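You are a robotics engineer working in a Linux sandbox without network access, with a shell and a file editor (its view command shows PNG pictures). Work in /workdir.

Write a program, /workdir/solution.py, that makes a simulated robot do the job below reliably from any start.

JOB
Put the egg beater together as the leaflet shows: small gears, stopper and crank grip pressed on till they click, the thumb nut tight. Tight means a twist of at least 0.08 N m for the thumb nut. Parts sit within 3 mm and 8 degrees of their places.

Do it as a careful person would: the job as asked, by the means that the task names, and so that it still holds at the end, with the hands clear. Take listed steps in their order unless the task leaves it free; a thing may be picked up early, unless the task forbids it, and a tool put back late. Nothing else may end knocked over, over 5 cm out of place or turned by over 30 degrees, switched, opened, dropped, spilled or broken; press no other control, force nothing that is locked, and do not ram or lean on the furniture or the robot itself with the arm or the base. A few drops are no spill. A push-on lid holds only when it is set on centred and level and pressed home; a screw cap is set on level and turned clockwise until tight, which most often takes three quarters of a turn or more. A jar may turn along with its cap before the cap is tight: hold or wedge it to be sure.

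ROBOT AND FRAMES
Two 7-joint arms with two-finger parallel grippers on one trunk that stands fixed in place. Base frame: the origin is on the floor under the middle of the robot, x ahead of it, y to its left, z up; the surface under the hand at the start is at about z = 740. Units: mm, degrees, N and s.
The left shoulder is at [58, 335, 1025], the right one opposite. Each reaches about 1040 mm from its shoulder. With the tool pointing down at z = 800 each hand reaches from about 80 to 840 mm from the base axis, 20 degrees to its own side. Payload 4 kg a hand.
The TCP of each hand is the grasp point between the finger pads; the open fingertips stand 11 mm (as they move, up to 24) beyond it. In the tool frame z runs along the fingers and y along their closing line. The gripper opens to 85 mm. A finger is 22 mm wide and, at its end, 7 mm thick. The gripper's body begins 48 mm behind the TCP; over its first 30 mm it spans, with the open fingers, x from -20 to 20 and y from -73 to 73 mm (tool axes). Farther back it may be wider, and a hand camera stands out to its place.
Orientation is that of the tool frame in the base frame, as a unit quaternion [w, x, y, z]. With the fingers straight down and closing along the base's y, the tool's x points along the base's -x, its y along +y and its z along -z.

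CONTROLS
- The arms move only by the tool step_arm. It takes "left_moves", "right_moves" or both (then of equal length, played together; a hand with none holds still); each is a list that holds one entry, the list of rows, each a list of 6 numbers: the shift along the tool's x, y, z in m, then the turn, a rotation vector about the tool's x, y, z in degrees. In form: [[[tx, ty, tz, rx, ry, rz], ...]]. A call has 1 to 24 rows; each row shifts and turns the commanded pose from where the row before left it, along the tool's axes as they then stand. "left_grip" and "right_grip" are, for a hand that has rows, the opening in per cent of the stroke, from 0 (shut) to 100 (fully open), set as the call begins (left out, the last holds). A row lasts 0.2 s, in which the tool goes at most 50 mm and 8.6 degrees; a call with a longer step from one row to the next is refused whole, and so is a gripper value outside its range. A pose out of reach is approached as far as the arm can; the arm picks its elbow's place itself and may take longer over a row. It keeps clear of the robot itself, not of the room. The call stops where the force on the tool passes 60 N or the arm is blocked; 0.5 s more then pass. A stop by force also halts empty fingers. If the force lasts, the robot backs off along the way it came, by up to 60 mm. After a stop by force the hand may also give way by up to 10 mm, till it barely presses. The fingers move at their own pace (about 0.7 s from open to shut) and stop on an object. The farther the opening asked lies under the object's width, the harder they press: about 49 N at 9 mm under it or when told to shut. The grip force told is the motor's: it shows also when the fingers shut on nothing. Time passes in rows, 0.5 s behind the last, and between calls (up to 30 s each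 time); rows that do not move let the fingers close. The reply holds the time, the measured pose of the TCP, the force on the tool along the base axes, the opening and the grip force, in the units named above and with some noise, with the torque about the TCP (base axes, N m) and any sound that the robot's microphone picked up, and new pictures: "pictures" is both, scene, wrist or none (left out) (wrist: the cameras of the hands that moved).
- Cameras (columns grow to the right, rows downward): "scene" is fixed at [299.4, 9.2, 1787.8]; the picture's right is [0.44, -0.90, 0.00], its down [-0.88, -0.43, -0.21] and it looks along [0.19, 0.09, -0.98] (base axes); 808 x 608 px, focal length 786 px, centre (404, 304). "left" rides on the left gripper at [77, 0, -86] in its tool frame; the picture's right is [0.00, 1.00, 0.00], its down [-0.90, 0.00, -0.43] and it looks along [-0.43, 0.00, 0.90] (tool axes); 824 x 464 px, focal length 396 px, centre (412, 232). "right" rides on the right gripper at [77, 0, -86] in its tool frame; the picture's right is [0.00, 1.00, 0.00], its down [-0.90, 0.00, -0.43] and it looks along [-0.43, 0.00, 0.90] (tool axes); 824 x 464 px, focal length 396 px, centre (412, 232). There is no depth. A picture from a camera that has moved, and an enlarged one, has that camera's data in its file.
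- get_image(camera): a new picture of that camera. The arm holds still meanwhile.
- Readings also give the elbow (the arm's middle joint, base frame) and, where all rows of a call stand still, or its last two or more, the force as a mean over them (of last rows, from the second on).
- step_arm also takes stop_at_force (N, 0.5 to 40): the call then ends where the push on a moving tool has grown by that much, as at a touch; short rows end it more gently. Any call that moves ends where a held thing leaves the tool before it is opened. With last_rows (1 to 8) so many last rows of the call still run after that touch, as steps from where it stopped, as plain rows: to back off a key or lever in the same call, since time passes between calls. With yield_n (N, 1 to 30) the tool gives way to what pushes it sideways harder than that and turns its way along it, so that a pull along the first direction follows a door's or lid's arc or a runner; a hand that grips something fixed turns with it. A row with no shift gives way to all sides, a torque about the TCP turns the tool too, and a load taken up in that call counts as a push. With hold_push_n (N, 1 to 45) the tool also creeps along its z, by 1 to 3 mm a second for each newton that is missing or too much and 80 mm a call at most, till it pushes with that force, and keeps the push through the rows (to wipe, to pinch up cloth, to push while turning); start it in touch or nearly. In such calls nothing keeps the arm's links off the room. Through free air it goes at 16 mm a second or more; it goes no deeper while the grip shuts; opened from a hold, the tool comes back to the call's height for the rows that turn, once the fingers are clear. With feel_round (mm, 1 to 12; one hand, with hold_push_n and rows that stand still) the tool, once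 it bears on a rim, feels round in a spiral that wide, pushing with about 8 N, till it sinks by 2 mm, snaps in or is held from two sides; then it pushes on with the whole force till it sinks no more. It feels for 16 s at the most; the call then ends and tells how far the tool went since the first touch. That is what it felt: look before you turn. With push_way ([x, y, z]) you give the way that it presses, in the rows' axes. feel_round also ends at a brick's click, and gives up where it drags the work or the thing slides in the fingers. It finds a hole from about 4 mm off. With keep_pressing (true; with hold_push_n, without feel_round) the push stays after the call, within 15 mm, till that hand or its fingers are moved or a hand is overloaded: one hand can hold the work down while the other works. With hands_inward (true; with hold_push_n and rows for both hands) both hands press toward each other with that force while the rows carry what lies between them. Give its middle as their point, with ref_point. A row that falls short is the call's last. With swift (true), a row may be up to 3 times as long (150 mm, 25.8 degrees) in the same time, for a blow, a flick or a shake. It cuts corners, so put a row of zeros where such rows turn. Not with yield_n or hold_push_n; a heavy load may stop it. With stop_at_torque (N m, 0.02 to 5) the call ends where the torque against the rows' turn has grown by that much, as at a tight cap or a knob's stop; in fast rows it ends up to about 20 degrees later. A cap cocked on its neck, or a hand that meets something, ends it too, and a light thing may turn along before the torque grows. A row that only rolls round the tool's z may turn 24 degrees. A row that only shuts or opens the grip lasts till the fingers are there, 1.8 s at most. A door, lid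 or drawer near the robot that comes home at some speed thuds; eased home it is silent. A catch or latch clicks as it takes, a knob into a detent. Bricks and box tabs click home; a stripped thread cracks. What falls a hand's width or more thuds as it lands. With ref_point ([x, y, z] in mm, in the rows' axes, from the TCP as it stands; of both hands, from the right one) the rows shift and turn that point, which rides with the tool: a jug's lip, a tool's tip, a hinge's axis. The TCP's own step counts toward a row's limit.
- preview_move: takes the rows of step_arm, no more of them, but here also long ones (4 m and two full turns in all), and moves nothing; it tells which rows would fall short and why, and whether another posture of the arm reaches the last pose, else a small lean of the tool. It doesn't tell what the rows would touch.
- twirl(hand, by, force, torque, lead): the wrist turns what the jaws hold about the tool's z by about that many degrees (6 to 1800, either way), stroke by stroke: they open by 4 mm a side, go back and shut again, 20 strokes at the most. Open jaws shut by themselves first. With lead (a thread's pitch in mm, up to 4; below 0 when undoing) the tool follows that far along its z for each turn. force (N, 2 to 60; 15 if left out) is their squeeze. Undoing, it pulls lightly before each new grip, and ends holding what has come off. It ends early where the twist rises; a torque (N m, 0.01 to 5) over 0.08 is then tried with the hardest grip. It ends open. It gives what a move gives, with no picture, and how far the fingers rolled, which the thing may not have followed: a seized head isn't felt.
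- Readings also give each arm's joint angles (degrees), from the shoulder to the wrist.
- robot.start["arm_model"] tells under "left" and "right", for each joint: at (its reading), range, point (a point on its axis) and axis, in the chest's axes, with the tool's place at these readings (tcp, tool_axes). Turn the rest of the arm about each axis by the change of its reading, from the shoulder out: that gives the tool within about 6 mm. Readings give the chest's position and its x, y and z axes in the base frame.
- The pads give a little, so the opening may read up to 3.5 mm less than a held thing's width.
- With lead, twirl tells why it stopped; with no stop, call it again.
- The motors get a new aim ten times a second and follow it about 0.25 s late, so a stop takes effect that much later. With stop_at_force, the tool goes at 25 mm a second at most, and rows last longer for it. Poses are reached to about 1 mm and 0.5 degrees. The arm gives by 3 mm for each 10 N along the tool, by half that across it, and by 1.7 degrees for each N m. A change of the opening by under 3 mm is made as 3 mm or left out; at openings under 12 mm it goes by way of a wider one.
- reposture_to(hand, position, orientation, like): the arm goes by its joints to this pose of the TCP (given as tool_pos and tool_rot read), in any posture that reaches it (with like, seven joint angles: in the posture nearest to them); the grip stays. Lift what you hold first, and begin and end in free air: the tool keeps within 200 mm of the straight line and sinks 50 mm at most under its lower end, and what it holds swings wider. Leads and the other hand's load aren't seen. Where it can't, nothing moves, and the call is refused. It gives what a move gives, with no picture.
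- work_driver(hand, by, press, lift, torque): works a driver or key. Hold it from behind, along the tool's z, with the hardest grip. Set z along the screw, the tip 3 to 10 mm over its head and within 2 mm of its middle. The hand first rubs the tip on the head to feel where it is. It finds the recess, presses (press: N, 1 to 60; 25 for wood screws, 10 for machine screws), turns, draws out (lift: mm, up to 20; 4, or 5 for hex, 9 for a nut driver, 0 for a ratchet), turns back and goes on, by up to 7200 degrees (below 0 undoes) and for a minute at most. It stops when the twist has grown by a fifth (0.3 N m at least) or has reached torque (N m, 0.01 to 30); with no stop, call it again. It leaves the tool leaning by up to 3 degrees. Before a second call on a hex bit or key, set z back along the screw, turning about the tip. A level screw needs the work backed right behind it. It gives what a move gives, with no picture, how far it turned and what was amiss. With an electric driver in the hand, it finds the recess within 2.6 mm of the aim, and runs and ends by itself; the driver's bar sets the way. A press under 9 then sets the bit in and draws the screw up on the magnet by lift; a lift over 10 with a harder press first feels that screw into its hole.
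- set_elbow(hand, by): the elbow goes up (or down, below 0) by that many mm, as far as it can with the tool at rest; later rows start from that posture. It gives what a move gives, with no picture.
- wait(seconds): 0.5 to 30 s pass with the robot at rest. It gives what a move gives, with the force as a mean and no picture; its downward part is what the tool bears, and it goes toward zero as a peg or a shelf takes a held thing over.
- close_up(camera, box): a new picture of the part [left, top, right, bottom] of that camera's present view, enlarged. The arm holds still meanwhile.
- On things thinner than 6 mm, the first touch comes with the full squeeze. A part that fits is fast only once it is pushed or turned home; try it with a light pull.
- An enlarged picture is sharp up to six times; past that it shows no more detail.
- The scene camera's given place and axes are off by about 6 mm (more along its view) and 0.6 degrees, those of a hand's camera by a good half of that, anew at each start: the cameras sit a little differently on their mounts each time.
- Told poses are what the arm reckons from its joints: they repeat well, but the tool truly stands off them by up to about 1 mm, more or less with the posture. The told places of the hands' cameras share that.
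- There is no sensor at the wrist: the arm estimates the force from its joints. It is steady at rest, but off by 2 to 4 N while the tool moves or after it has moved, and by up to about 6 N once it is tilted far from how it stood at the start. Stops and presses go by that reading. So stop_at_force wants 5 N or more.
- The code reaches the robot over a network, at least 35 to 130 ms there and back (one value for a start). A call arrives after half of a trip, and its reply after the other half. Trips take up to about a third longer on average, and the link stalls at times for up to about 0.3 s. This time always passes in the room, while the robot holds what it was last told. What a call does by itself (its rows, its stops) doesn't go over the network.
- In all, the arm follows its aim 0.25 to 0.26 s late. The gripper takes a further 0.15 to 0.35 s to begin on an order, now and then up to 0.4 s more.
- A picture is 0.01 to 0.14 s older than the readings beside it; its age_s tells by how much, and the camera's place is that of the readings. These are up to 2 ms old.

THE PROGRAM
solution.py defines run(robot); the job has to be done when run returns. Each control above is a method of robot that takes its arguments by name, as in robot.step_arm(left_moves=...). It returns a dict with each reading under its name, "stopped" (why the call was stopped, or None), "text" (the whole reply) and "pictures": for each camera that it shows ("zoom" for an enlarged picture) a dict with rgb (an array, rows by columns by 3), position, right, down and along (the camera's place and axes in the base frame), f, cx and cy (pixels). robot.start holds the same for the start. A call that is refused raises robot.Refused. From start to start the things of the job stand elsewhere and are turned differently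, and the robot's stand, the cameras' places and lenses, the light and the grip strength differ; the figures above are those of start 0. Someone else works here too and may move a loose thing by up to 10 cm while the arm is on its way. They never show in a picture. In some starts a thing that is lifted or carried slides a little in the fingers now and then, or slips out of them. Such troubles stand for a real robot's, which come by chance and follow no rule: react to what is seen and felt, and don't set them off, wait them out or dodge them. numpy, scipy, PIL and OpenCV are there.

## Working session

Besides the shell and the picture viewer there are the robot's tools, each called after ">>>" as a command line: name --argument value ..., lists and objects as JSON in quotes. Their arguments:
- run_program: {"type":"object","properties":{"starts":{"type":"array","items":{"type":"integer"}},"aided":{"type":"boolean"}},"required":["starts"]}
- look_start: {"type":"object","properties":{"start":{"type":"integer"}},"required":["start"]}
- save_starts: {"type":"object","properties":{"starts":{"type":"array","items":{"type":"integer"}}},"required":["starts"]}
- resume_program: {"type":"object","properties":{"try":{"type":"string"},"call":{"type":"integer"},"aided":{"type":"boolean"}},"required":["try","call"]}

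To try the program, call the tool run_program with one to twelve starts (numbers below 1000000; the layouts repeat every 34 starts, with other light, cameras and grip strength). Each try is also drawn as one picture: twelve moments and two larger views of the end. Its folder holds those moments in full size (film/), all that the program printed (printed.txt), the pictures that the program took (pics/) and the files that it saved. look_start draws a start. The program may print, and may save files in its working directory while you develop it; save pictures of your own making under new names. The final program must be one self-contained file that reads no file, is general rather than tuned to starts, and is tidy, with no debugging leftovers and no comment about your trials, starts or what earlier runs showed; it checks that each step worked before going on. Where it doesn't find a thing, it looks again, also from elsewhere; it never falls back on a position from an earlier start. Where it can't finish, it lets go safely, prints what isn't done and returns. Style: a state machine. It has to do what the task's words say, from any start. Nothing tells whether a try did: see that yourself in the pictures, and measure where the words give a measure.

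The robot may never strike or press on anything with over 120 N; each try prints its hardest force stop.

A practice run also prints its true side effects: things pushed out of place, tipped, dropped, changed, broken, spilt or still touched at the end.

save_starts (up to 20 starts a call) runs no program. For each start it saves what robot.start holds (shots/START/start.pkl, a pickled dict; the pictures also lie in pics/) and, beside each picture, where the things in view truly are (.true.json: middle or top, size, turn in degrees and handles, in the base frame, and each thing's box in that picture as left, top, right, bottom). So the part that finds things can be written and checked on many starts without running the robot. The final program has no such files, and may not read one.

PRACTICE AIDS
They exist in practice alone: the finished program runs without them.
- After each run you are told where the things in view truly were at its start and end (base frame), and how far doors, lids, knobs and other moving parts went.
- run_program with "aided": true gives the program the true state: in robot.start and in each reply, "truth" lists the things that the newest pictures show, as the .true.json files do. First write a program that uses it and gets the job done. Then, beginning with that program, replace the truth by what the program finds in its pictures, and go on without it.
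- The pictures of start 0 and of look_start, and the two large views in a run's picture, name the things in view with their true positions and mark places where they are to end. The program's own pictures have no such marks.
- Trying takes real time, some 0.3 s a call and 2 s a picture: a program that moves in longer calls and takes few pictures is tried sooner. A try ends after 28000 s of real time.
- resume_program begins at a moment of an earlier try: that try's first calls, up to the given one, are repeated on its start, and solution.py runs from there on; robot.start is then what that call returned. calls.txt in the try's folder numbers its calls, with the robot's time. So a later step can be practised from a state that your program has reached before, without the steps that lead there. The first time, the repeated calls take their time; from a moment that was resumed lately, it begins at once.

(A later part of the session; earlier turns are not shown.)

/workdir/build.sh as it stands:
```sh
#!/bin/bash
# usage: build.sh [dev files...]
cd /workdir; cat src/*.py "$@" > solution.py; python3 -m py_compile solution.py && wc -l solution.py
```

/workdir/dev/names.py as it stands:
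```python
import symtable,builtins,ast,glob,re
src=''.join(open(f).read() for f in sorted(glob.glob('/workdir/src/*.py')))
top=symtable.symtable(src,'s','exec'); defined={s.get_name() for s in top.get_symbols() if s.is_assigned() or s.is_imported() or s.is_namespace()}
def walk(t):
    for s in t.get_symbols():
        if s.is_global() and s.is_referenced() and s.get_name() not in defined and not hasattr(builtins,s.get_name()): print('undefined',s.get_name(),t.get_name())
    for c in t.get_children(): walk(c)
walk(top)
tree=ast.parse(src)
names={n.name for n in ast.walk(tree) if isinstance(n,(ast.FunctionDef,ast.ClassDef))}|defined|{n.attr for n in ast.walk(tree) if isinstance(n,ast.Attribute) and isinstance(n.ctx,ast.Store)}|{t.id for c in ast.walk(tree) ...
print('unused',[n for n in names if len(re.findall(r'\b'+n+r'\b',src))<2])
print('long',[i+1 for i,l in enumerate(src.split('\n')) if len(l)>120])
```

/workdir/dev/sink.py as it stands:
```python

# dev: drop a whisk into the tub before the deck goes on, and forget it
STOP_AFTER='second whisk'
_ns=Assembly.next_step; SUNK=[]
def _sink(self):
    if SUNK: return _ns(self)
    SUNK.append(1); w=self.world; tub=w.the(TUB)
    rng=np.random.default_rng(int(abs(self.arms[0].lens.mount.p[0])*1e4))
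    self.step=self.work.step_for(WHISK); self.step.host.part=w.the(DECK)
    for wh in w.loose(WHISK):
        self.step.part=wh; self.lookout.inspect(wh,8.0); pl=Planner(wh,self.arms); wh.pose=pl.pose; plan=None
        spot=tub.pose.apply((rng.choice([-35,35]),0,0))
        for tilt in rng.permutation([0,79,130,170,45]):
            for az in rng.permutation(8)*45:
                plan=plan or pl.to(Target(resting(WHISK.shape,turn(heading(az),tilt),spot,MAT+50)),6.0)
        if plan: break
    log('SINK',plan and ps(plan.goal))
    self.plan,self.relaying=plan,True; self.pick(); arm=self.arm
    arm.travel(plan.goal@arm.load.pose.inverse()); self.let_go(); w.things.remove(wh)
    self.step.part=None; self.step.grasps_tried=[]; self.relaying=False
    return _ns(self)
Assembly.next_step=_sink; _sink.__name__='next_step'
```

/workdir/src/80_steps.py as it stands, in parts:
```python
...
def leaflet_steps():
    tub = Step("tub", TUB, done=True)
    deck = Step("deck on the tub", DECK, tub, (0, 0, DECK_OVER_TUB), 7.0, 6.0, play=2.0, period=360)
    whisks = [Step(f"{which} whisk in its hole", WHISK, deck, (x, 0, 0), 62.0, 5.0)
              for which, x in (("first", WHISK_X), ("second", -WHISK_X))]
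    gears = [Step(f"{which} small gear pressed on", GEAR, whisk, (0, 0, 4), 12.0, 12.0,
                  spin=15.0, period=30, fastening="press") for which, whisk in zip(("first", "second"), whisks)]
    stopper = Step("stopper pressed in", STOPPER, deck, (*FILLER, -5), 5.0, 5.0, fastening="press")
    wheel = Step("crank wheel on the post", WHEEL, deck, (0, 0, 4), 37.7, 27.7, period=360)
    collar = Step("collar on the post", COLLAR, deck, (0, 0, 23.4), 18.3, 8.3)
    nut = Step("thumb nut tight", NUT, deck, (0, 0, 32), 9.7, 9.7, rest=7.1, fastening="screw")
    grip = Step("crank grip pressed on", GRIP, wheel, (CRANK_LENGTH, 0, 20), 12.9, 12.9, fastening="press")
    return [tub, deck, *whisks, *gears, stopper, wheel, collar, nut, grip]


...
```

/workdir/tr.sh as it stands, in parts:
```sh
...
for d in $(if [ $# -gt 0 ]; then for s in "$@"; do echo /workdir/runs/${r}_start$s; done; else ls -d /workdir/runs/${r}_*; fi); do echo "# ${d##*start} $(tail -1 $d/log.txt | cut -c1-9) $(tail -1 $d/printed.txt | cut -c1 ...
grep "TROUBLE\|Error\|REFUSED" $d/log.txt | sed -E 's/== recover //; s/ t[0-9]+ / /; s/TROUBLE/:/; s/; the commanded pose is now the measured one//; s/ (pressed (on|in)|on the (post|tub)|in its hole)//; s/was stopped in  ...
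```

>>> run_program --starts '[400,113,388,130,262]' --aided true

```text
start 400: the program ran to its end; ended at 1020 s after 630 calls; force stops 0; side effects: none; picture: runs/059_start400/film.png
truly, at the start (base frame, mm): beater tub middle [589.0, -135.0, 788.0], turned -87.0 degrees; gear deck middle [641.0, 139.0, 774.0], turned 21.0 degrees; whisk head middle [666.0, -261.0, 767.0], turned 103.0 degrees; whisk head middle [484.0, -322.0, 767.0], turned 53.0 degrees; crank wheel middle [408.0, 115.0, 764.0], turned -146.0 degrees; steel collar middle [548.0, -21.0, 751.0], turned -107.0 degrees; small gear middle [646.0, -17.0, 754.0], turned 176.0 degrees; small gear middle [712.0, -168.0, 754.0], turned 9.0 degrees; thumb nut middle [469.0, -80.0, 756.0], turned -70.0 degrees; crank grip middle [666.0, -170.0, 758.0], turned 139.0 degrees; filler stopper middle [378.0, -327.0, 749.0], turned 162.0 degrees; egg beater board middle [559.0, -137.0, 744.0], turned -87.0 degrees; whisk stand middle [671.0, -366.0, 782.0], turned -87.0 degrees; egg beater leaflet middle [892.0, -6.0, 873.0], turned -85.0 degrees
truly, at the end (base frame, mm): beater tub middle [589.0, -135.0, 788.0], turned -87.0 degrees; gear deck middle [589.0, -134.0, 848.0], turned -87.0 degrees; whisk head middle [591.0, -179.0, 810.0], turned 101.0 degrees; whisk head middle [587.0, -90.0, 810.0], turned -140.0 degrees; crank wheel middle [408.0, 115.0, 764.0], turned -146.0 degrees; steel collar middle [548.0, -21.0, 751.0], turned -107.0 degrees; small gear middle [646.0, -17.0, 754.0], turned 176.0 degrees; small gear middle [712.0, -168.0, 754.0], turned 9.0 degrees; thumb nut middle [469.0, -80.0, 756.0], turned -70.0 degrees; crank grip middle [666.0, -170.0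, 758.0], turned 139.0 degrees; filler stopper middle [378.0, -327.0, 749.0], turned 162.0 degrees; egg beater board middle [559.0, -137.0, 744.0], turned -87.0 degrees; egg beater leaflet middle [892.0, -6.0, 873.0], turned -85.0 degrees; whisk stand middle [671.0, -366.0, 782.0], turned -87.0 degrees; egg carrier middle [625.0, 525.0, 770.0], turned -90.0 degrees
Setback at 'second whisk in its hole': no loose whisk is to be seen.

start 113: the program ran to its end; ended at 883 s after 546 calls; force stops 0; side effects: none; picture: runs/059_start113/film.png
truly, at the start (base frame, mm): beater tub middle [746.0, -98.0, 788.0], turned -89.0 degrees; gear deck middle [699.0, 89.0, 774.0], turned 94.0 degrees; whisk head middle [505.0, -246.0, 767.0], turned 114.0 degrees; whisk head middle [578.0, -87.0, 767.0], turned -122.0 degrees; crank wheel middle [526.0, 204.0, 764.0], turned -31.0 degrees; steel collar middle [641.0, -145.0, 751.0], turned 79.0 degrees; small gear middle [744.0, -453.0, 754.0], turned -25.0 degrees; small gear middle [785.0, -338.0, 752.0], turned -169.0 degrees; thumb nut middle [564.0, -344.0, 756.0], turned 21.0 degrees; crank grip middle [551.0, -288.0, 758.0], turned -81.0 degrees; filler stopper middle [416.0, 34.0, 749.0], turned -21.0 degrees; whisk stand middle [709.0, -324.0, 782.0], turned -89.0 degrees; red napkin middle [656.0, -622.0, 756.0], its own corners [[617.0, -650.0, 741.0], [561.0, -584.0, 741.0], [637.0, -526.0, 750.0], [766.0, -711.0, 741.0]], 27% lying open; egg beater board middle [605.0, -91.0, 744.0], turned -89.0 degrees
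truly, at the end (base frame, mm): beater tub middle [746.0, -99.0, 788.0], turned -89.0 degrees; gear deck middle [747.0, -99.0, 848.0], turned -89.0 degrees; whisk head middle [747.0, -142.0, 810.0], turned 140.0 degrees; whisk head middle [746.0, -54.0, 810.0], turned -50.0 degrees; crank wheel middle [527.0, 204.0, 764.0], turned -31.0 degrees; steel collar middle [641.0, -145.0, 751.0], turned 79.0 degrees; small gear middle [744.0, -453.0, 754.0], turned -25.0 degrees; small gear middle [785.0, -338.0, 752.0], turned -169.0 degrees; thumb nut middle [564.0, -344.0, 756.0], turned 21.0 degrees; crank grip middle [552.0, -288.0, 758.0], turned -81.0 degrees; filler stopper middle [416.0, 34.0, 749.0], turned -21.0 degrees; egg beater board middle [605.0, -91.0, 744.0], turned -89.0 degrees; egg beater leaflet middle [943.0, -96.0, 873.0], turned -97.0 degrees; whisk stand middle [709.0, -324.0, 782.0], turned -89.0 degrees; egg carrier middle [675.0, 525.0, 770.0], turned -90.0 degrees
Setback at 'first whisk in its hole': no loose whisk is to be seen.

start 388: the program ran to its end; ended at 947 s after 621 calls; force stops 0; side effects: none; picture: runs/059_start388/film.png
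truly, at the start (base frame, mm): beater tub middle [576.0, -186.0, 788.0], turned -88.0 degrees; gear deck middle [639.0, 88.0, 774.0], turned -71.0 degrees; whisk head middle [723.0, -294.0, 763.0], turned 46.0 degrees; whisk head middle [765.0, -450.0, 759.0], turned 42.0 degrees; crank wheel middle [437.0, 51.0, 764.0], turned 90.0 degrees; steel collar middle [435.0, -379.0, 751.0], turned 64.0 degrees; small gear middle [514.0, -19.0, 754.0], turned -168.0 degrees; small gear middle [469.0, -154.0, 754.0], turned -126.0 degrees; thumb nut middle [523.0, -315.0, 756.0], turned 95.0 degrees; crank grip middle [397.0, -205.0, 758.0], turned 115.0 degrees; filler stopper middle [440.0, -450.0, 757.0], turned 94.0 degrees; whisk stand middle [653.0, -419.0, 782.0], turned -88.0 degrees; red napkin middle [606.0, -672.0, 756.0], its own corners [[567.0, -700.0, 741.0], [511.0, -635.0, 741.0], [587.0, -576.0, 750.0], [716.0, -762.0, 741.0]], 27% lying open; egg beater board middle [546.0, -187.0, 744.0], turned -88.0 degrees
truly, at the end (base frame, mm): beater tub middle [576.0, -187.0, 788.0], turned -88.0 degrees; gear deck middle [576.0, -186.0, 848.0], turned -88.0 degrees; whisk head middle [574.0, -142.0, 810.0], turned -103.0 degrees; whisk head middle [577.0, -230.0, 810.0], turned -123.0 degrees; crank wheel middle [437.0, 51.0, 764.0], turned 90.0 degrees; steel collar middle [435.0, -379.0, 751.0], turned 64.0 degrees; small gear middle [514.0, -19.0, 754.0], turned -168.0 degrees; small gear middle [469.0, -154.0, 754.0], turned -126.0 degrees; thumb nut middle [523.0, -315.0, 756.0], turned 95.0 degrees; crank grip middle [397.0, -205.0, 758.0], turned 115.0 degrees; filler stopper middle [440.0, -450.0, 757.0], turned 94.0 degrees; egg beater board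 middle [546.0, -187.0, 744.0], turned -88.0 degrees; whisk stand middle [653.0, -419.0, 782.0], turned -88.0 degrees; egg beater leaflet middle [874.0, -50.0, 873.0], turned -87.0 degrees; egg carrier middle [625.0, 475.0, 770.0], turned -90.0 degrees
Setback at 'second whisk in its hole': no loose whisk is to be seen.
Setback at 'first whisk in its hole': the right arm was stopped in row 6 (right hand): the held thing left the tool; the commanded pose is now the measured one.

start 130: the program ran to its end; ended at 1052 s after 648 calls; force stops 0; side effects: none; picture: runs/059_start130/film.png
truly, at the start (base frame, mm): beater tub middle [692.0, -30.0, 788.0], turned -87.0 degrees; gear deck middle [658.0, 153.0, 774.0], turned -6.0 degrees; whisk head middle [554.0, -244.0, 767.0], turned 148.0 degrees; whisk head middle [496.0, -376.0, 767.0], turned 117.0 degrees; crank wheel middle [417.0, 134.0, 764.0], turned -92.0 degrees; steel collar middle [484.0, -232.0, 751.0], turned -119.0 degrees; small gear middle [404.0, -185.0, 754.0], turned 164.0 degrees; small gear middle [690.0, -479.0, 752.0], turned -123.0 degrees; thumb nut middle [562.0, -64.0, 756.0], turned 120.0 degrees; crank grip middle [609.0, -234.0, 758.0], turned -11.0 degrees; filler stopper middle [744.0, -200.0, 750.0], turned -85.0 degrees; egg beater board middle [560.0, -110.0, 744.0], turned -89.0 degrees; whisk stand middle [666.0, -342.0, 782.0], turned -89.0 degrees
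truly, at the end (base frame, mm): beater tub middle [692.0, -30.0, 788.0], turned -87.0 degrees; gear deck middle [693.0, -29.0, 848.0], turned -87.0 degrees; whisk head middle [695.0, -74.0, 810.0], turned 127.0 degrees; whisk head middle [691.0, 15.0, 810.0], turned 58.0 degrees; crank wheel middle [417.0, 134.0, 764.0], turned -92.0 degrees; steel collar middle [484.0, -232.0, 751.0], turned -119.0 degrees; small gear middle [404.0, -185.0, 754.0], turned 164.0 degrees; small gear middle [690.0, -479.0, 752.0], turned -123.0 degrees; thumb nut middle [562.0, -64.0, 756.0], turned 120.0 degrees; crank grip middle [609.0, -234.0, 758.0], turned -11.0 degrees; filler stopper middle [744.0, -200.0, 750.0], turned -85.0 degrees; egg beater board middle [560.0, -110.0, 744.0], turned -89.0 degrees; egg beater leaflet middle [917.0, -96.0, 873.0], turned -94.0 degrees; whisk stand middle [666.0, -342.0, 782.0], turned -89.0 degrees; red napkin middle [606.0, -622.0, 756.0], its own corners [[567.0, -650.0, 741.0], [511.0, -584.0, 741.0], [587.0, -526.0, 750.0], [716.0, -712.0, 741.0]], 27% lying open; egg bread half middle [430.0, -815.0, 748.0], turned -86.0 degrees
Setback at 'second whisk in its hole': no loose whisk is to be seen.

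start 262: the program ran to its end; ended at 1176 s after 738 calls; force stops 0; side effects: none; picture: runs/059_start262/film.png
truly, at the start (base frame, mm): beater tub middle [543.0, -3.0, 788.0], turned -140.0 degrees; gear deck middle [582.0, 269.0, 774.0], turned 179.0 degrees; whisk head middle [550.0, -310.0, 767.0], turned 70.0 degrees; whisk head middle [474.0, -116.0, 767.0], turned 178.0 degrees; crank wheel middle [388.0, 363.0, 764.0], turned 144.0 degrees; steel collar middle [686.0, -34.0, 750.0], turned -18.0 degrees; small gear middle [626.0, -326.0, 754.0], turned -35.0 degrees; small gear middle [356.0, -51.0, 754.0], turned 131.0 degrees; thumb nut middle [406.0, 227.0, 756.0], turned -17.0 degrees; crank grip middle [346.0, -200.0, 758.0], turned -180.0 degrees; filler stopper middle [363.0, 48.0, 757.0], turned -178.0 degrees; whisk stand middle [609.0, -206.0, 782.0], turned -91.0 degrees; egg beater board middle [514.0, 31.0, 744.0], turned -91.0 degrees
truly, at the end (base frame, mm): beater tub middle [543.0, -3.0, 788.0], turned -140.0 degrees; gear deck middle [543.0, -3.0, 848.0], turned -140.0 degrees; whisk head middle [578.0, 25.0, 810.0], turned 169.0 degrees; whisk head middle [510.0, -32.0, 810.0], turned 139.0 degrees; crank wheel middle [388.0, 363.0, 764.0], turned 144.0 degrees; steel collar middle [686.0, -34.0, 750.0], turned -18.0 degrees; small gear middle [626.0, -326.0, 754.0], turned -35.0 degrees; small gear middle [356.0, -51.0, 754.0], turned 131.0 degrees; thumb nut middle [406.0, 227.0, 756.0], turned -17.0 degrees; crank grip middle [346.0, -201.0, 758.0], turned -180.0 degrees; filler stopper middle [363.0, 48.0, 757.0], turned -178.0 degrees; egg beater board middle [514.0, 31.0, 744.0], turned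 -91.0 degrees; whisk stand middle [609.0, -206.0, 782.0], turned -91.0 degrees; egg beater leaflet middle [847.0, 86.0, 873.0], turned -89.0 degrees; egg bread half middle [380.0, -665.0, 748.0], turned -86.0 degrees; red napkin middle [556.0, -472.0, 756.0], its own corners [[517.0, -500.0, 741.0], [461.0, -435.0, 741.0], [537.0, -376.0, 750.0], [666.0, -562.0, 741.0]], 27% lying open
Setback at 'second whisk in its hole': no loose whisk is to be seen.
```

```bash
cd /workdir; ls runs | tail -8; for s in 400 113 388 130 262; do echo "-- $s"; grep -h "^== \(pick\|recover\|clear_tub\|look_into\|reseat\|judge\|search\)\|Error" runs/059_start$s/log.txt | sed -E 's/\[ +/[/g; s/ +/ /g; s/ engaged.*//; s/ in its hole//; s/ on the tub//' | cut -c1-150; done
```

```text
058_start262
058_start388
058_start400
059_start113
059_start130
059_start262
059_start388
059_start400
-- 400
== pick @158 t393 first whisk right cost 2.9 w9L90 relay True way [0. 0. 1.] tool-tilt 14
== pick @182 t428 deck left cost 0.8 w14L10 relay False way [0. 0. 1.] tool-tilt 10
== judge @215 t469 deck offset [1.32 0.03] tilt 0.2
== pick @223 t479 first whisk right cost 2.9 w8L40 relay False way [0. 0. 1.] tool-tilt 39
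== judge @251 t533 first whisk offset [0.95 -0.8 ] tilt 0.3
== recover @251 t533 second whisk TROUBLE no loose whisk is to be seen at _sink:3036 next_step:2439
== search_seat @261 t544 second whisk 
== search_table @267 t553 second whisk 
== clear_tub @348 t689 second whisk 
== pick @356 t703 first whisk right cost 4.1 w8L30 relay True way [0. 0. 1.] tool-tilt 30
== clear_tub @381 t753 first whisk 
== pick @389 t763 deck right cost 0.0 w14L0 relay True way [0. 0. 1.] tool-tilt 0
== clear_tub @408 t791 deck 
== look_into_tub @408 t791 deck 
== clear_tub @445 t846 deck 
== pick @453 t859 first whisk right cost 2.1 w9L90 relay True way [0. 0. 1.] tool-tilt 11
== clear_tub @486 t925 first whisk 
== look_into_tub @486 t925 first whisk 
== pick @523 t967 deck right cost 0.0 w14L0 relay False way [0. 0. 1.] tool-tilt 0
== judge @554 t1015 deck offset [1. 0.01] tilt 0.0
== pick @563 t1027 first whisk left cost 4.0 w8L40 relay False way [0. 0. 1.] tool-tilt 51
== judge @593 t1084 first whisk offset [0.34 -0.14] tilt 1.4
== pick @601 t1096 second whisk left cost 2.6 w8L30 relay False way [0. 0. 1.] tool-tilt 49
== judge @630 t1153 second whisk offset [1.22 0.48] tilt 1.6
-- 113
== pick @204 t485 first whisk right cost 2.6 w8L60 relay True way [0. 0. 1.] tool-tilt 20
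== pick @225 t519 deck left cost 0.5 w14L10 relay True way [0. 0. 1.] tool-tilt 10
== pick @249 t556 deck right cost 1.1 w14L10 relay False way [0. 0. 1.] tool-tilt 10
== judge @283 t604 deck offset [1.9 0.12] tilt 0.2
== recover @283 t604 first whisk TROUBLE no loose whisk is to be seen at _sink:3036 next_step:2439
== search_seat @291 t612 first whisk 
== search_table @297 t623 first whisk 
== clear_tub @325 t661 first whisk 
== pick @331 t669 deck right cost 1.2 w14L20 relay True way [0. 0. 1.] tool-tilt 20
== clear_tub @350 t711 deck 
== pick @356 t719 first whisk right cost 3.6 w9L90 relay True way [0. 0. 1.] tool-tilt 11
== clear_tub @381 t775 first whisk 
== look_into_tub @381 t775 first whisk 
== pick @416 t814 deck right cost 1.1 w14L-10 relay False way [0. 0. 1.] tool-tilt 10
== judge @451 t869 deck offset [0.8 -0.34] tilt 0.1
== pick @457 t876 first whisk right cost 3.9 w8L-50 relay False way [0. 0. 1.] tool-tilt 29
== judge @484 t929 first whisk offset [0.95 -0.29] tilt 1.1
== pick @493 t960 second whisk left cost 2.5 w9L90 relay True way [0. 0. 1.] tool-tilt 18
== pick @517 t1000 second whisk right cost 2.6 w8L30 relay False way [0. 0. 1.] tool-tilt 49
== judge @546 t1051 second whisk offset [0.93 0.15] tilt 1.6
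-- 388
== pick @152 t350 first whisk right cost 2.4 w9L90 relay True way [0. 0. 1.] tool-tilt 16
== pick @176 t379 deck right cost 0.9 w14L10 relay False way [0. 0. 1.] tool-tilt 10
== judge @207 t417 deck offset [0.38 0.42] tilt 0.1
== pick @213 t426 first whisk right cost 6.1 w8L60 relay False way [0. 0. 1.] tool-tilt 43
== judge @240 t469 first whisk offset [1.39 0.29] tilt 3.5
== recover @240 t469 second whisk TROUBLE no loose whisk is to be seen at _sink:3036 next_step:2439
== search_seat @248 t476 second whisk 
== search_table @254 t484 second whisk 
== clear_tub @333 t610 second whisk 
== pick @339 t622 first whisk right cost 4.0 w8L-20 relay True way [0. 0. 1.] tool-tilt 16
== clear_tub @362 t671 first whisk 
== pick @370 t685 deck right cost 0.4 w14L10 relay True way [0. 0. 1.] tool-tilt 10
== clear_tub @392 t733 deck 
== look_into_tub @392 t733 deck 
== clear_tub @423 t778 deck 
== pick @429 t791 first whisk right cost 2.1 w9L90 relay True way [0. 0. 1.] tool-tilt 9
== recover @439 t815 first whisk TROUBLE the right arm was stopped in row 6 (right hand): the held thing left the tool; the commanded pose is now the 
== search_seat @441 t818 first whisk 
== search_table @451 t832 first whisk 
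== clear_tub @471 t857 deck 
== look_into_tub @471 t857 deck 
== pick @512 t901 deck right cost 0.5 w14L10 relay False way [0. 0. 1.] tool-tilt 10
== judge @544 t953 deck offset [1.95 0.33] tilt 0.1
== pick @552 t965 first whisk right cost 2.7 w8L30 relay False way [0. 0. 1.] tool-tilt 50
== judge @583 t1011 first whisk offset [0.64 -0.06] tilt 2.1
== pick @592 t1024 second whisk right cost 2.7 w8L-20 relay False way [0. 0. 1.] tool-tilt 59
== judge @621 t1077 second whisk offset [0.66 0.01] tilt 1.0
-- 130
== pick @195 t444 first whisk right cost 2.5 w9L90 relay True way [0. 0. 1.] tool-tilt 11
== pick @218 t476 deck left cost 1.1 w14L20 relay False way [0. 0. 1.] tool-tilt 20
== judge @252 t527 deck offset [4.3 -0.19] tilt 0.2
== pick @258 t535 first whisk right cost 4.1 w8L-60 relay False way [0. 0. 1.] tool-tilt 20
== judge @287 t591 first whisk offset [0.92 -0.92] tilt 0.8
== recover @287 t591 second whisk TROUBLE no loose whisk is to be seen at _sink:3036 next_step:2439
== search_seat @297 t604 second whisk 
== search_table @306 t623 second whisk 
== clear_tub @382 t744 second whisk 
== pick @388 t754 first whisk right cost 4.0 w8L30 relay True way [0. 0. 1.] tool-tilt 29
== clear_tub @410 t796 first whisk 
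== pick @418 t808 deck left cost 1.2 w14L20 relay True way [0. 0. 1.] tool-tilt 20
== clear_tub @439 t847 deck 
== look_into_tub @439 t847 deck 
== clear_tub @472 t896 deck 
== pick @478 t904 first whisk right cost 13.9 w26bL-90 relay True way [0. 0. 1.] tool-tilt 15
== clear_tub @499 t942 first whisk 
== look_into_tub @499 t942 first whisk 
== pick @538 t985 deck left cost 1.2 w14L-20 relay False way [0. 0. 1.] tool-tilt 20
== judge @575 t1046 deck offset [1.2 -0.14] tilt 0.1
== pick @583 t1060 first whisk right cost 2.8 w8L30 relay False way [0. 0. 1.] tool-tilt 52
== judge @612 t1115 first whisk offset [0.82 -0.93] tilt 1.0
== pick @618 t1124 second whisk right cost 2.8 w8L30 relay False way [0. 0. 1.] tool-tilt 52
== judge @648 t1193 second whisk offset [0.9 0.47] tilt 1.5
-- 262
== pick @174 t375 first whisk right cost 4.7 w8L50 relay True way [0. 0. 1.] tool-tilt 30
== pick @198 t404 deck left cost 0.0 w14L0 relay False way [0. 0. 1.] tool-tilt 0
== judge @236 t456 deck offset [1.65 -0.36] tilt 0.3
== pick @242 t465 first whisk left cost 2.8 w9L90 relay True way [0. 0. 1.] tool-tilt 36
== pick @270 t523 first whisk right cost 3.2 w8L-40 relay False way [0. 0. 1.] tool-tilt 45
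== judge @297 t567 first whisk offset [0.79 0.21] tilt 1.5
== recover @297 t567 second whisk TROUBLE no loose whisk is to be seen at _sink:3036 next_step:2439
== search_seat @307 t578 second whisk 
== search_table @315 t591 second whisk 
== clear_tub @408 t762 second whisk 
== pick @416 t777 first whisk left cost 4.0 w8L30 relay True way [0. 0. 1.] tool-tilt 30
== clear_tub @438 t819 first whisk 
== pick @446 t830 deck left cost 0.0 w14L0 relay True way [0. 0. 1.] tool-tilt 0
== clear_tub @469 t869 deck 
== look_into_tub @469 t869 deck 
== clear_tub @496 t905 deck 
== pick @504 t924 first whisk right cost 2.1 w9L90 relay True way [0. 0. 1.] tool-tilt 11
== clear_tub @526 t964 first whisk 
== look_into_tub @526 t964 first whisk 
== pick @599 t1064 deck left cost 0.0 w14L0 relay False way [0. 0. 1.] tool-tilt 0
== judge @657 t1179 deck offset [2.98 -0.13] tilt 0.2
== pick @665 t1194 first whisk left cost 3.0 w8L-30 relay False way [0. 0. 1.] tool-tilt 55
== judge @697 t1264 first whisk offset [0.92 -0.72] tilt 0.7
== pick @703 t1273 second whisk right cost 2.8 w8L-30 relay False way [0. 0. 1.] tool-tilt 50
== judge @738 t1353 second whisk offset [1.18 0.18] tilt 1.4
```

```bash
cd /workdir && ./build.sh && python3 dev/names.py && diff v/final_3.py solution.py | head -420
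```

```text
2907 solution.py
unused ['__matmul__']
long []
90c90
<         return Pose(self.p + step[:3], Rotation.from_rotvec(step[3:]).as_matrix() @ self.R)
---
>         return Pose(self.p + step[:3], cv2.Rodrigues(np.array(step[3:], float))[0] @ self.R)
342c342,343
<     """What has been learnt about one camera: how it really sits, and the tint that it gives to grey."""
---
>     """What has been learnt about one camera: how it really sits, how far the joints that carry it read wrong (rad),
>     and the tint that it gives to grey."""
345a347
>         self.joint_errors = np.zeros(7)
348a351,360
> @dataclass
> class Posture:
>     """The tool's pose as an arm reckons it, and how the tool shifts and turns with each of the joints."""
>     reckoned: Pose
>     jacobian: np.ndarray
> 
>     def tool(self, lens):
>         return self.reckoned.nudged(self.jacobian @ lens.joint_errors)
> 
> 
352c364
<     def __init__(self, picture, lens, tool, gap):
---
>     def __init__(self, picture, lens, posture, gap):
355c367
<         self.told = Pose(picture["position"], Rotation.from_matrix(axes).as_matrix())
---
>         self.told_mount = posture.reckoned.inverse() @ Pose(picture["position"], Rotation.from_matrix(axes).as_matrix())
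359c371
<         self.lens, self.tool, self.gap = lens, tool, gap
---
>         self.lens, self.posture, self.gap = lens, posture, gap
362a375,378
>     def tool(self):
>         return self.posture.tool(self.lens)
> 
>     @property
364c380
<         return self.told @ self.lens.mount
---
>         return self.tool @ self.told_mount @ self.lens.mount
647,648c663,664
< def calibrate(shape, pose, views):
<     """Correct the mount of the camera that took these views of one thing, which stands level at a known height.
---
> def calibrate(lens, sightings):
>     """Correct a lens from its views of some things that stand level at known heights; their poses, and the worst fit.
650c666,667
<     The camera's roll can hardly be told from the thing's spin, so a spring holds the mount's turn near to none.
---
>     The camera's roll can hardly be told from a thing's spin, nor one joint's error from that of the next, so springs
>     hold these near to none.
652,653c669,671
<     lens, spring = views[0].lens, 1.2e5
<     stiffness = np.diag([0.01, 0.01, 1.0, 0.05, 0.05, 0.05, spring, spring, spring])
---
>     poses, count = [thing.pose for thing in sightings], len(sightings)
>     springs = np.repeat([0.05, 1.2e5, 3e5], [3, 3, 7])
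>     stiffness = np.diag(np.concatenate([springs, np.tile([0.01, 0.01, 1.0], count)]))
655,662c673,686
<         found = [Matches(view, shape, pose, reach) for view in views]
<         rows = [np.hstack([motion_rows(m.points, m.normals, pose.p) @ LEVEL,
<                            -motion_rows(view.told.local(m.points), m.normals @ view.told.R, lens.mount.p)])
<                 for view, m in zip(views, found)]
<         pull = np.concatenate([np.zeros(6), spring * Rotation.from_matrix(lens.mount.R).as_rotvec()])
<         step = solve_edges(found, rows, stiffness, pull)
<         pose, lens.mount = pose.nudged(LEVEL @ step[:3]), lens.mount.nudged(step[3:])
<     return fit(shape, pose, views, 2.0, LEVEL)
---
>         found, rows = [], []
>         for (thing, views), pose, pick in zip(sightings.items(), poses, np.eye(count)):
>             for view in views:
>                 m = Matches(view, thing.shape, pose, reach)
>                 found.append(m)
>                 rows.append(np.hstack([-motion_rows(view.camera.local(m.points), m.normals @ view.camera.R, 0.0),
>                                        -motion_rows(m.points, m.normals, view.tool.p) @ view.posture.jacobian,
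>                                        np.kron(pick, motion_rows(m.points, m.normals, pose.p) @ LEVEL)]))
>         errors = np.concatenate([lens.mount.p, Rotation.from_matrix(lens.mount.R).as_rotvec(), lens.joint_errors])
>         step = solve_edges(found, rows, stiffness, np.pad(springs * errors, (0, 3 * count)))
>         lens.mount, lens.joint_errors = lens.mount.nudged(step[:6]), lens.joint_errors + step[6:13]
>         poses = [pose.nudged(LEVEL @ shift) for pose, shift in zip(poses, step[13:].reshape(count, 3))]
>     fits = [fit(thing.shape, pose, views, 2.0, LEVEL) for (thing, views), pose in zip(sightings.items(), poses)]
>     return [pose for pose, _ in fits], min(merit for _, merit in fits)
714a739
>     shape.block((-85, -55, 0), (85, 55, 3), opaque=False)
988a1014,1016
>     def in_tub(self, thing):
>         return self.shelf(thing.middle) is not None and thing.middle[2] < MAT + 50.0
> 
1109,1110c1137,1140
<         self.shoulder = np.array(robot.start["chest position"]) + robot.start["arm_model"][side]["point"][1]
<         self.home = Pose((380.0, 520.0 * self.outward, 1070.0), frame(-UP, heading(0.0)))
---
>         chest = Pose(robot.start["chest position"], np.transpose(robot.start["chest axes"]))
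>         model = robot.start["arm_model"][side]
>         self.hinges = list(zip(chest.apply(model["point"]), model["axis"] @ chest.R.T, model["at"]))
>         self.shoulder = chest.apply(model["point"][1])
1123,1124c1153
<         self.tool = Pose(reply[f"{self.side}_tool_pos"], Rotation.from_quat([x, y, z, w]).as_matrix())
<         self.gap = float(reply[f"{self.side}_finger_gap"])
---
>         reckoned = Pose(reply[f"{self.side}_tool_pos"], Rotation.from_quat([x, y, z, w]).as_matrix())
1125a1155,1156
>         self.posture = Posture(reckoned, self.jacobian(reckoned.p))
>         self.gap = float(reply[f"{self.side}_finger_gap"])
1130a1162,1179
>     def jacobian(self, point):
>         """How a point of the hand shifts and turns with each joint."""
>         link, columns = Pose(), []
>         for (pivot, axis, start), angle in zip(self.hinges, self.joints):
>             columns.append([*np.cross(link.R @ axis, point - link.apply(pivot)), *link.R @ axis])
>             link = link @ Pose(pivot, turn(axis, angle - start)) @ Pose(-pivot)
>         return np.transpose(columns)
> 
>     @property
>     def tool(self):
>         return self.posture.tool(self.lens)
> 
>     @property
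>     def home(self):
>         """Out of the other arm's way; but a load, which may slip, stays over the mat."""
>         over = (380.0, 520.0 * self.outward) if self.load is None else self.world.the(MAT_KIND).pose.p[:2]
>         return Pose((*over, 1070.0), frame(-UP, heading(0.0)))
> 
1275c1324
<         if self.tool.distance(self.home) > 10.0 or self.tool.angle(self.home) > 5.0:
---
>         if self.tool.distance(self.home) > 15.0 or self.tool.angle(self.home) > 5.0:
1281,1282c1330,1331
<         if tidy or self.tool.distance(self.home) > 10.0 or np.abs(self.joints[[2, 4]]).max() > 45.0:
<             if not self.reposture(self.home):
---
>         if tidy or self.tool.distance(self.home) > 15.0 or np.abs(self.joints[[2, 4]]).max() > 45.0:
>             if not self.reposture(self.home) and self.load is None:
1285c1334
<         if self.tool.distance(self.home) > 10.0:
---
>         if self.tool.distance(self.home) > 15.0:
1313c1362
<         return View(picture, self.lens, self.tool, self.gap)
---
>         return View(picture, self.lens, self.posture, self.gap)
1510a1560
>     skin = gripper_skin(round(STROKE)) if arm.load is None else arm.skin()
1520c1570,1571
<                 choices.append((cost(camera) + 6.0 * hidden + effort + farther / 35, tool))
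---
>                 risk = 8.0 * (arm.load is not None and world.floor(tool.p) < MAT)
>                 choices.append((cost(camera) + 6.0 * hidden + effort + farther / 35 + risk, tool))
1523c1574
<         if world.clearance([tool], gripper_skin(round(STROKE)), (), Arm.TRAVEL_MARGIN)[0] >= Arm.TRAVEL_MARGIN:
---
>         if world.clearance([tool], skin, (), Arm.TRAVEL_MARGIN)[0] >= Arm.TRAVEL_MARGIN:
1570,1571c1621,1623
<         """The arms: an empty one first, else the one on the point's side."""
<         return sorted(self.arms, key=lambda arm: (arm.load is not None, np.linalg.norm(arm.shoulder - point)))
---
>         """The arms that may look, the one on the point's side first; a loaded one does not make way for the other."""
>         loaded = [arm for arm in self.arms if arm.load is not None]
>         return loaded or sorted(self.arms, key=lambda arm: np.linalg.norm(arm.shoulder - point))
1638c1690
<     def look_afresh(self, lost):
---
>     def look_afresh(self, lost=None):
1651,1654c1703,1706
<         """Learn how the arm's camera sits, from the deck or the stand."""
<         targets = self.world.all(DECK) + self.world.all(STAND)
<         for target in sorted(targets, key=lambda thing: np.linalg.norm(thing.pose.p - arm.shoulder)):
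<             views = []
---
>         """Learn how the arm's camera sits and how its joints read, from the deck and the stand."""
>         lens, sightings = arm.lens, {}
>         for target in self.world.all(DECK) + self.world.all(STAND):
>             views, known = [], (lens.mount, lens.joint_errors)
1659,1665c1711,1719
<             if len(views) > 4:
<                 pose, merit = calibrate(target.shape, target.pose, views)
<                 if merit > 0.7:
<                     target.pose = pose
<                     return
<                 arm.lens.mount = Pose()
<         raise Trouble(f"the {arm.side} camera could not be calibrated")
---
>             poses, merit = calibrate(lens, {**sightings, target: views}) if len(views) > 4 else ([], 0.0)
>             if merit > 0.7:
>                 sightings[target] = views
>                 for thing, pose in zip(sightings, poses):
>                     thing.pose = pose
>             else:
>                 lens.mount, lens.joint_errors = known
>         if not sightings:
>             raise Trouble(f"the {arm.side} camera could not be calibrated")
1929a1984,1995
>     def onto_mat(self):
>         """The cheapest plan that just lays the part aside."""
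>         best, kind, world = None, self.thing.kind, self.world
>         spins = SPINS[::2] if kind.shape.spin_period == 360 else SPINS[:1]
>         for spot in free_spots(world, self.thing, self.pose.p, 0.6 * kind.shape.radius):
>             rests = [rest.spun(spin) for rest in rests_at(kind, spot) for spin in spins]
>             for rest in itertools.compress(rests, fit_on_mat(world, self.thing, rests)):
>                 best = self.to(Target(rest, kind.shape.spin_period or 15), best.cost if best else np.inf) or best
>             if best is not None:
>                 break
>         return best
> 
1936a2003,2007
> def fit_on_mat(world, thing, rests):
>     """Whether a thing would lie clear of the others at each of some poses."""
>     return world.clearance([rest.raised(6.0) for rest in rests], thing.shape.hull, (thing,)) > 5.0
> 
> 
1962c2033
<         costs[world.clearance([rest.raised(4.0) for rest in rests], load.shape.hull) < 3.5] = np.inf
---
>         costs[~fit_on_mat(world, load, rests)] = np.inf
2056a2128
>         self.seated_at = None
2125a2198,2214
>     def take_back(self, part):
>         """The step of a part that is to be laid aside, which is then yet to be done."""
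>         step = next(step for step in self.steps if step.kind is part.kind and step.done == part.built_in
>                     and (step.part is part or not step.done))
>         step.part, step.done, part.built_in = part, False, False
>         self.step_for(TUB).part.built_in = self.step_for(DECK).done
>         return step
> 
>     def has_swallowed_whisk(self):
>         """Whether a whisk may have fallen through its hole: it shows in the tub, or nowhere while the deck is on."""
>         deck = self.step_for(DECK)
>         if deck.part is None or self.step_for(STOPPER).done:
>             return False
>         wanted = sum(step.kind in WHISKS and not step.done for step in self.steps)
>         sunk = [self.world.in_tub(thing) for kind in WHISKS for thing in self.world.loose(kind)]
>         return any(sunk) or (deck.done and len(sunk) < wanted)
> 
2175a2265,2272
>         self.seated_at = deck.pose if self.covers_tub() else None
> 
>     def has_left_tub(self):
>         """Whether the deck has come off the tub, which is looked into whenever the deck has moved."""
>         deck = self.base.pose
>         if self.seated_at is None or deck.distance(self.seated_at) > 4.0 or deck.angle(self.seated_at) > 4.0:
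>             self.track_tub()
>         return self.seated_at is None
2233,2234c2330,2332
<     PROBES = np.vstack([np.zeros(3), ring(1.0, 0.0, 6), np.zeros(3), ring(2.0, 0.0, 12)])
<     ROUND = 7
---
>     MOST_CLEARINGS = 4
>     PROBE_ROUNDS = np.split(np.vstack([np.zeros((2, 3)), ring(1.0, 0.0, 6), np.zeros(3), ring(2.0, 0.0, 12)]),
>                             (1, 8, 15))
2246c2344,2345
<         self.calibrated = self.relaying = self.on_the_work = self.deck_just_found = self.looked_over = False
---
>         self.calibrated = self.relaying = self.clearing = False
>         self.on_the_work = self.deck_just_found = self.looked_over = False
2249c2348
<         self.crank_settings = 0
---
>         self.crank_settings = self.clearings = 0
2301a2401,2402
>         if not self.clearing and self.clearings < self.MOST_CLEARINGS and self.work.has_swallowed_whisk():
>             self.clearing, self.clearings = True, self.clearings + 1
2303a2405,2427
>     # Getting a whisk out of the tub
> 
>     def clear_tub(self):
>         """Lay aside what is on the tub and in it, from the top down."""
>         world = self.world
>         parts = [thing for thing in world.things if thing.kind.holds and world.shelf(thing.middle)]
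>         if not parts:
>             return self.look_into_tub
>         self.step = self.work.take_back(min(parts, key=lambda part: (world.in_tub(part), part.kind is DECK)))
>         return self.locate
> 
>     def choose_spot(self):
>         self.plan, self.relaying = Planner(self.part, self.arms, self.step.grasps_tried).onto_mat(), True
>         if self.plan is None:
>             raise Trouble(f"the {self.part.kind.name} cannot be laid aside")
>         return self.pick
> 
>     def look_into_tub(self):
>         self.clearing = False
>         self.lookout.look_afresh()
>         self.lookout.views += self.lookout.views_round(self.work.base)
>         return self.take_stock
> 
2309a2434,2435
>         if self.clearing:
>             return self.clear_tub
2319a2446,2447
>         if self.clearing:
>             return self.choose_spot if self.world.shelf(self.part.middle) else self.clear_tub
2391c2519
<         self.probes = list(self.PROBES[:self.ROUND] if part.kind is DECK else self.PROBES)
---
>         self.probes = self.PROBE_ROUNDS[:2 if part.kind is DECK else None]
2494c2622
<         """Lower the part; where it bears on the rim, lift it and try a little to the side."""
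---
>         """Lower the part; where it bears on the rim, lift it, and align it anew or try a little to the side."""
2497c2625
<         probes, self.probes = self.probes[:self.ROUND], self.probes[self.ROUND:]
---
>         probes, *self.probes = self.probes
2511c2639
<         return self.sight_crank if step.host.kind is WHEEL else self.carry
---
>         return self.sight_crank if step.host.kind is WHEEL and len(probes) > 1 else self.carry
2539a2668,2669
>         elif work.has_left_tub():
>             return self.reseat_deck
2599,2600c2729,2732
<         arm.heard_click = False
<         arm.go([tool.raised(6.0)], 6.0)
---
>         before, arm.heard_click = self.part.pose, False
>         self.work.track([arm.look()], self.part)
>         tool = tool.shifted((self.part.pose.p - before.p) * (1.0, 1.0, 0.0))
>         arm.go([tool.raised(25.0), tool.raised(6.0)], 6.0)
2653a2786
>         work.seated_at = None
```

```bash
cd /workdir && ./build.sh && wc -l solution.py && python3 dev/names.py && ls v/*.py && ls runs | tail -8
```

```text
2907 solution.py
2907 solution.py
unused ['__matmul__']
long []
v/final_1.py
v/final_2.py
v/final_3.py
058_start262
058_start388
058_start400
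059_start113
059_start130
059_start262
059_start388
059_start400
```

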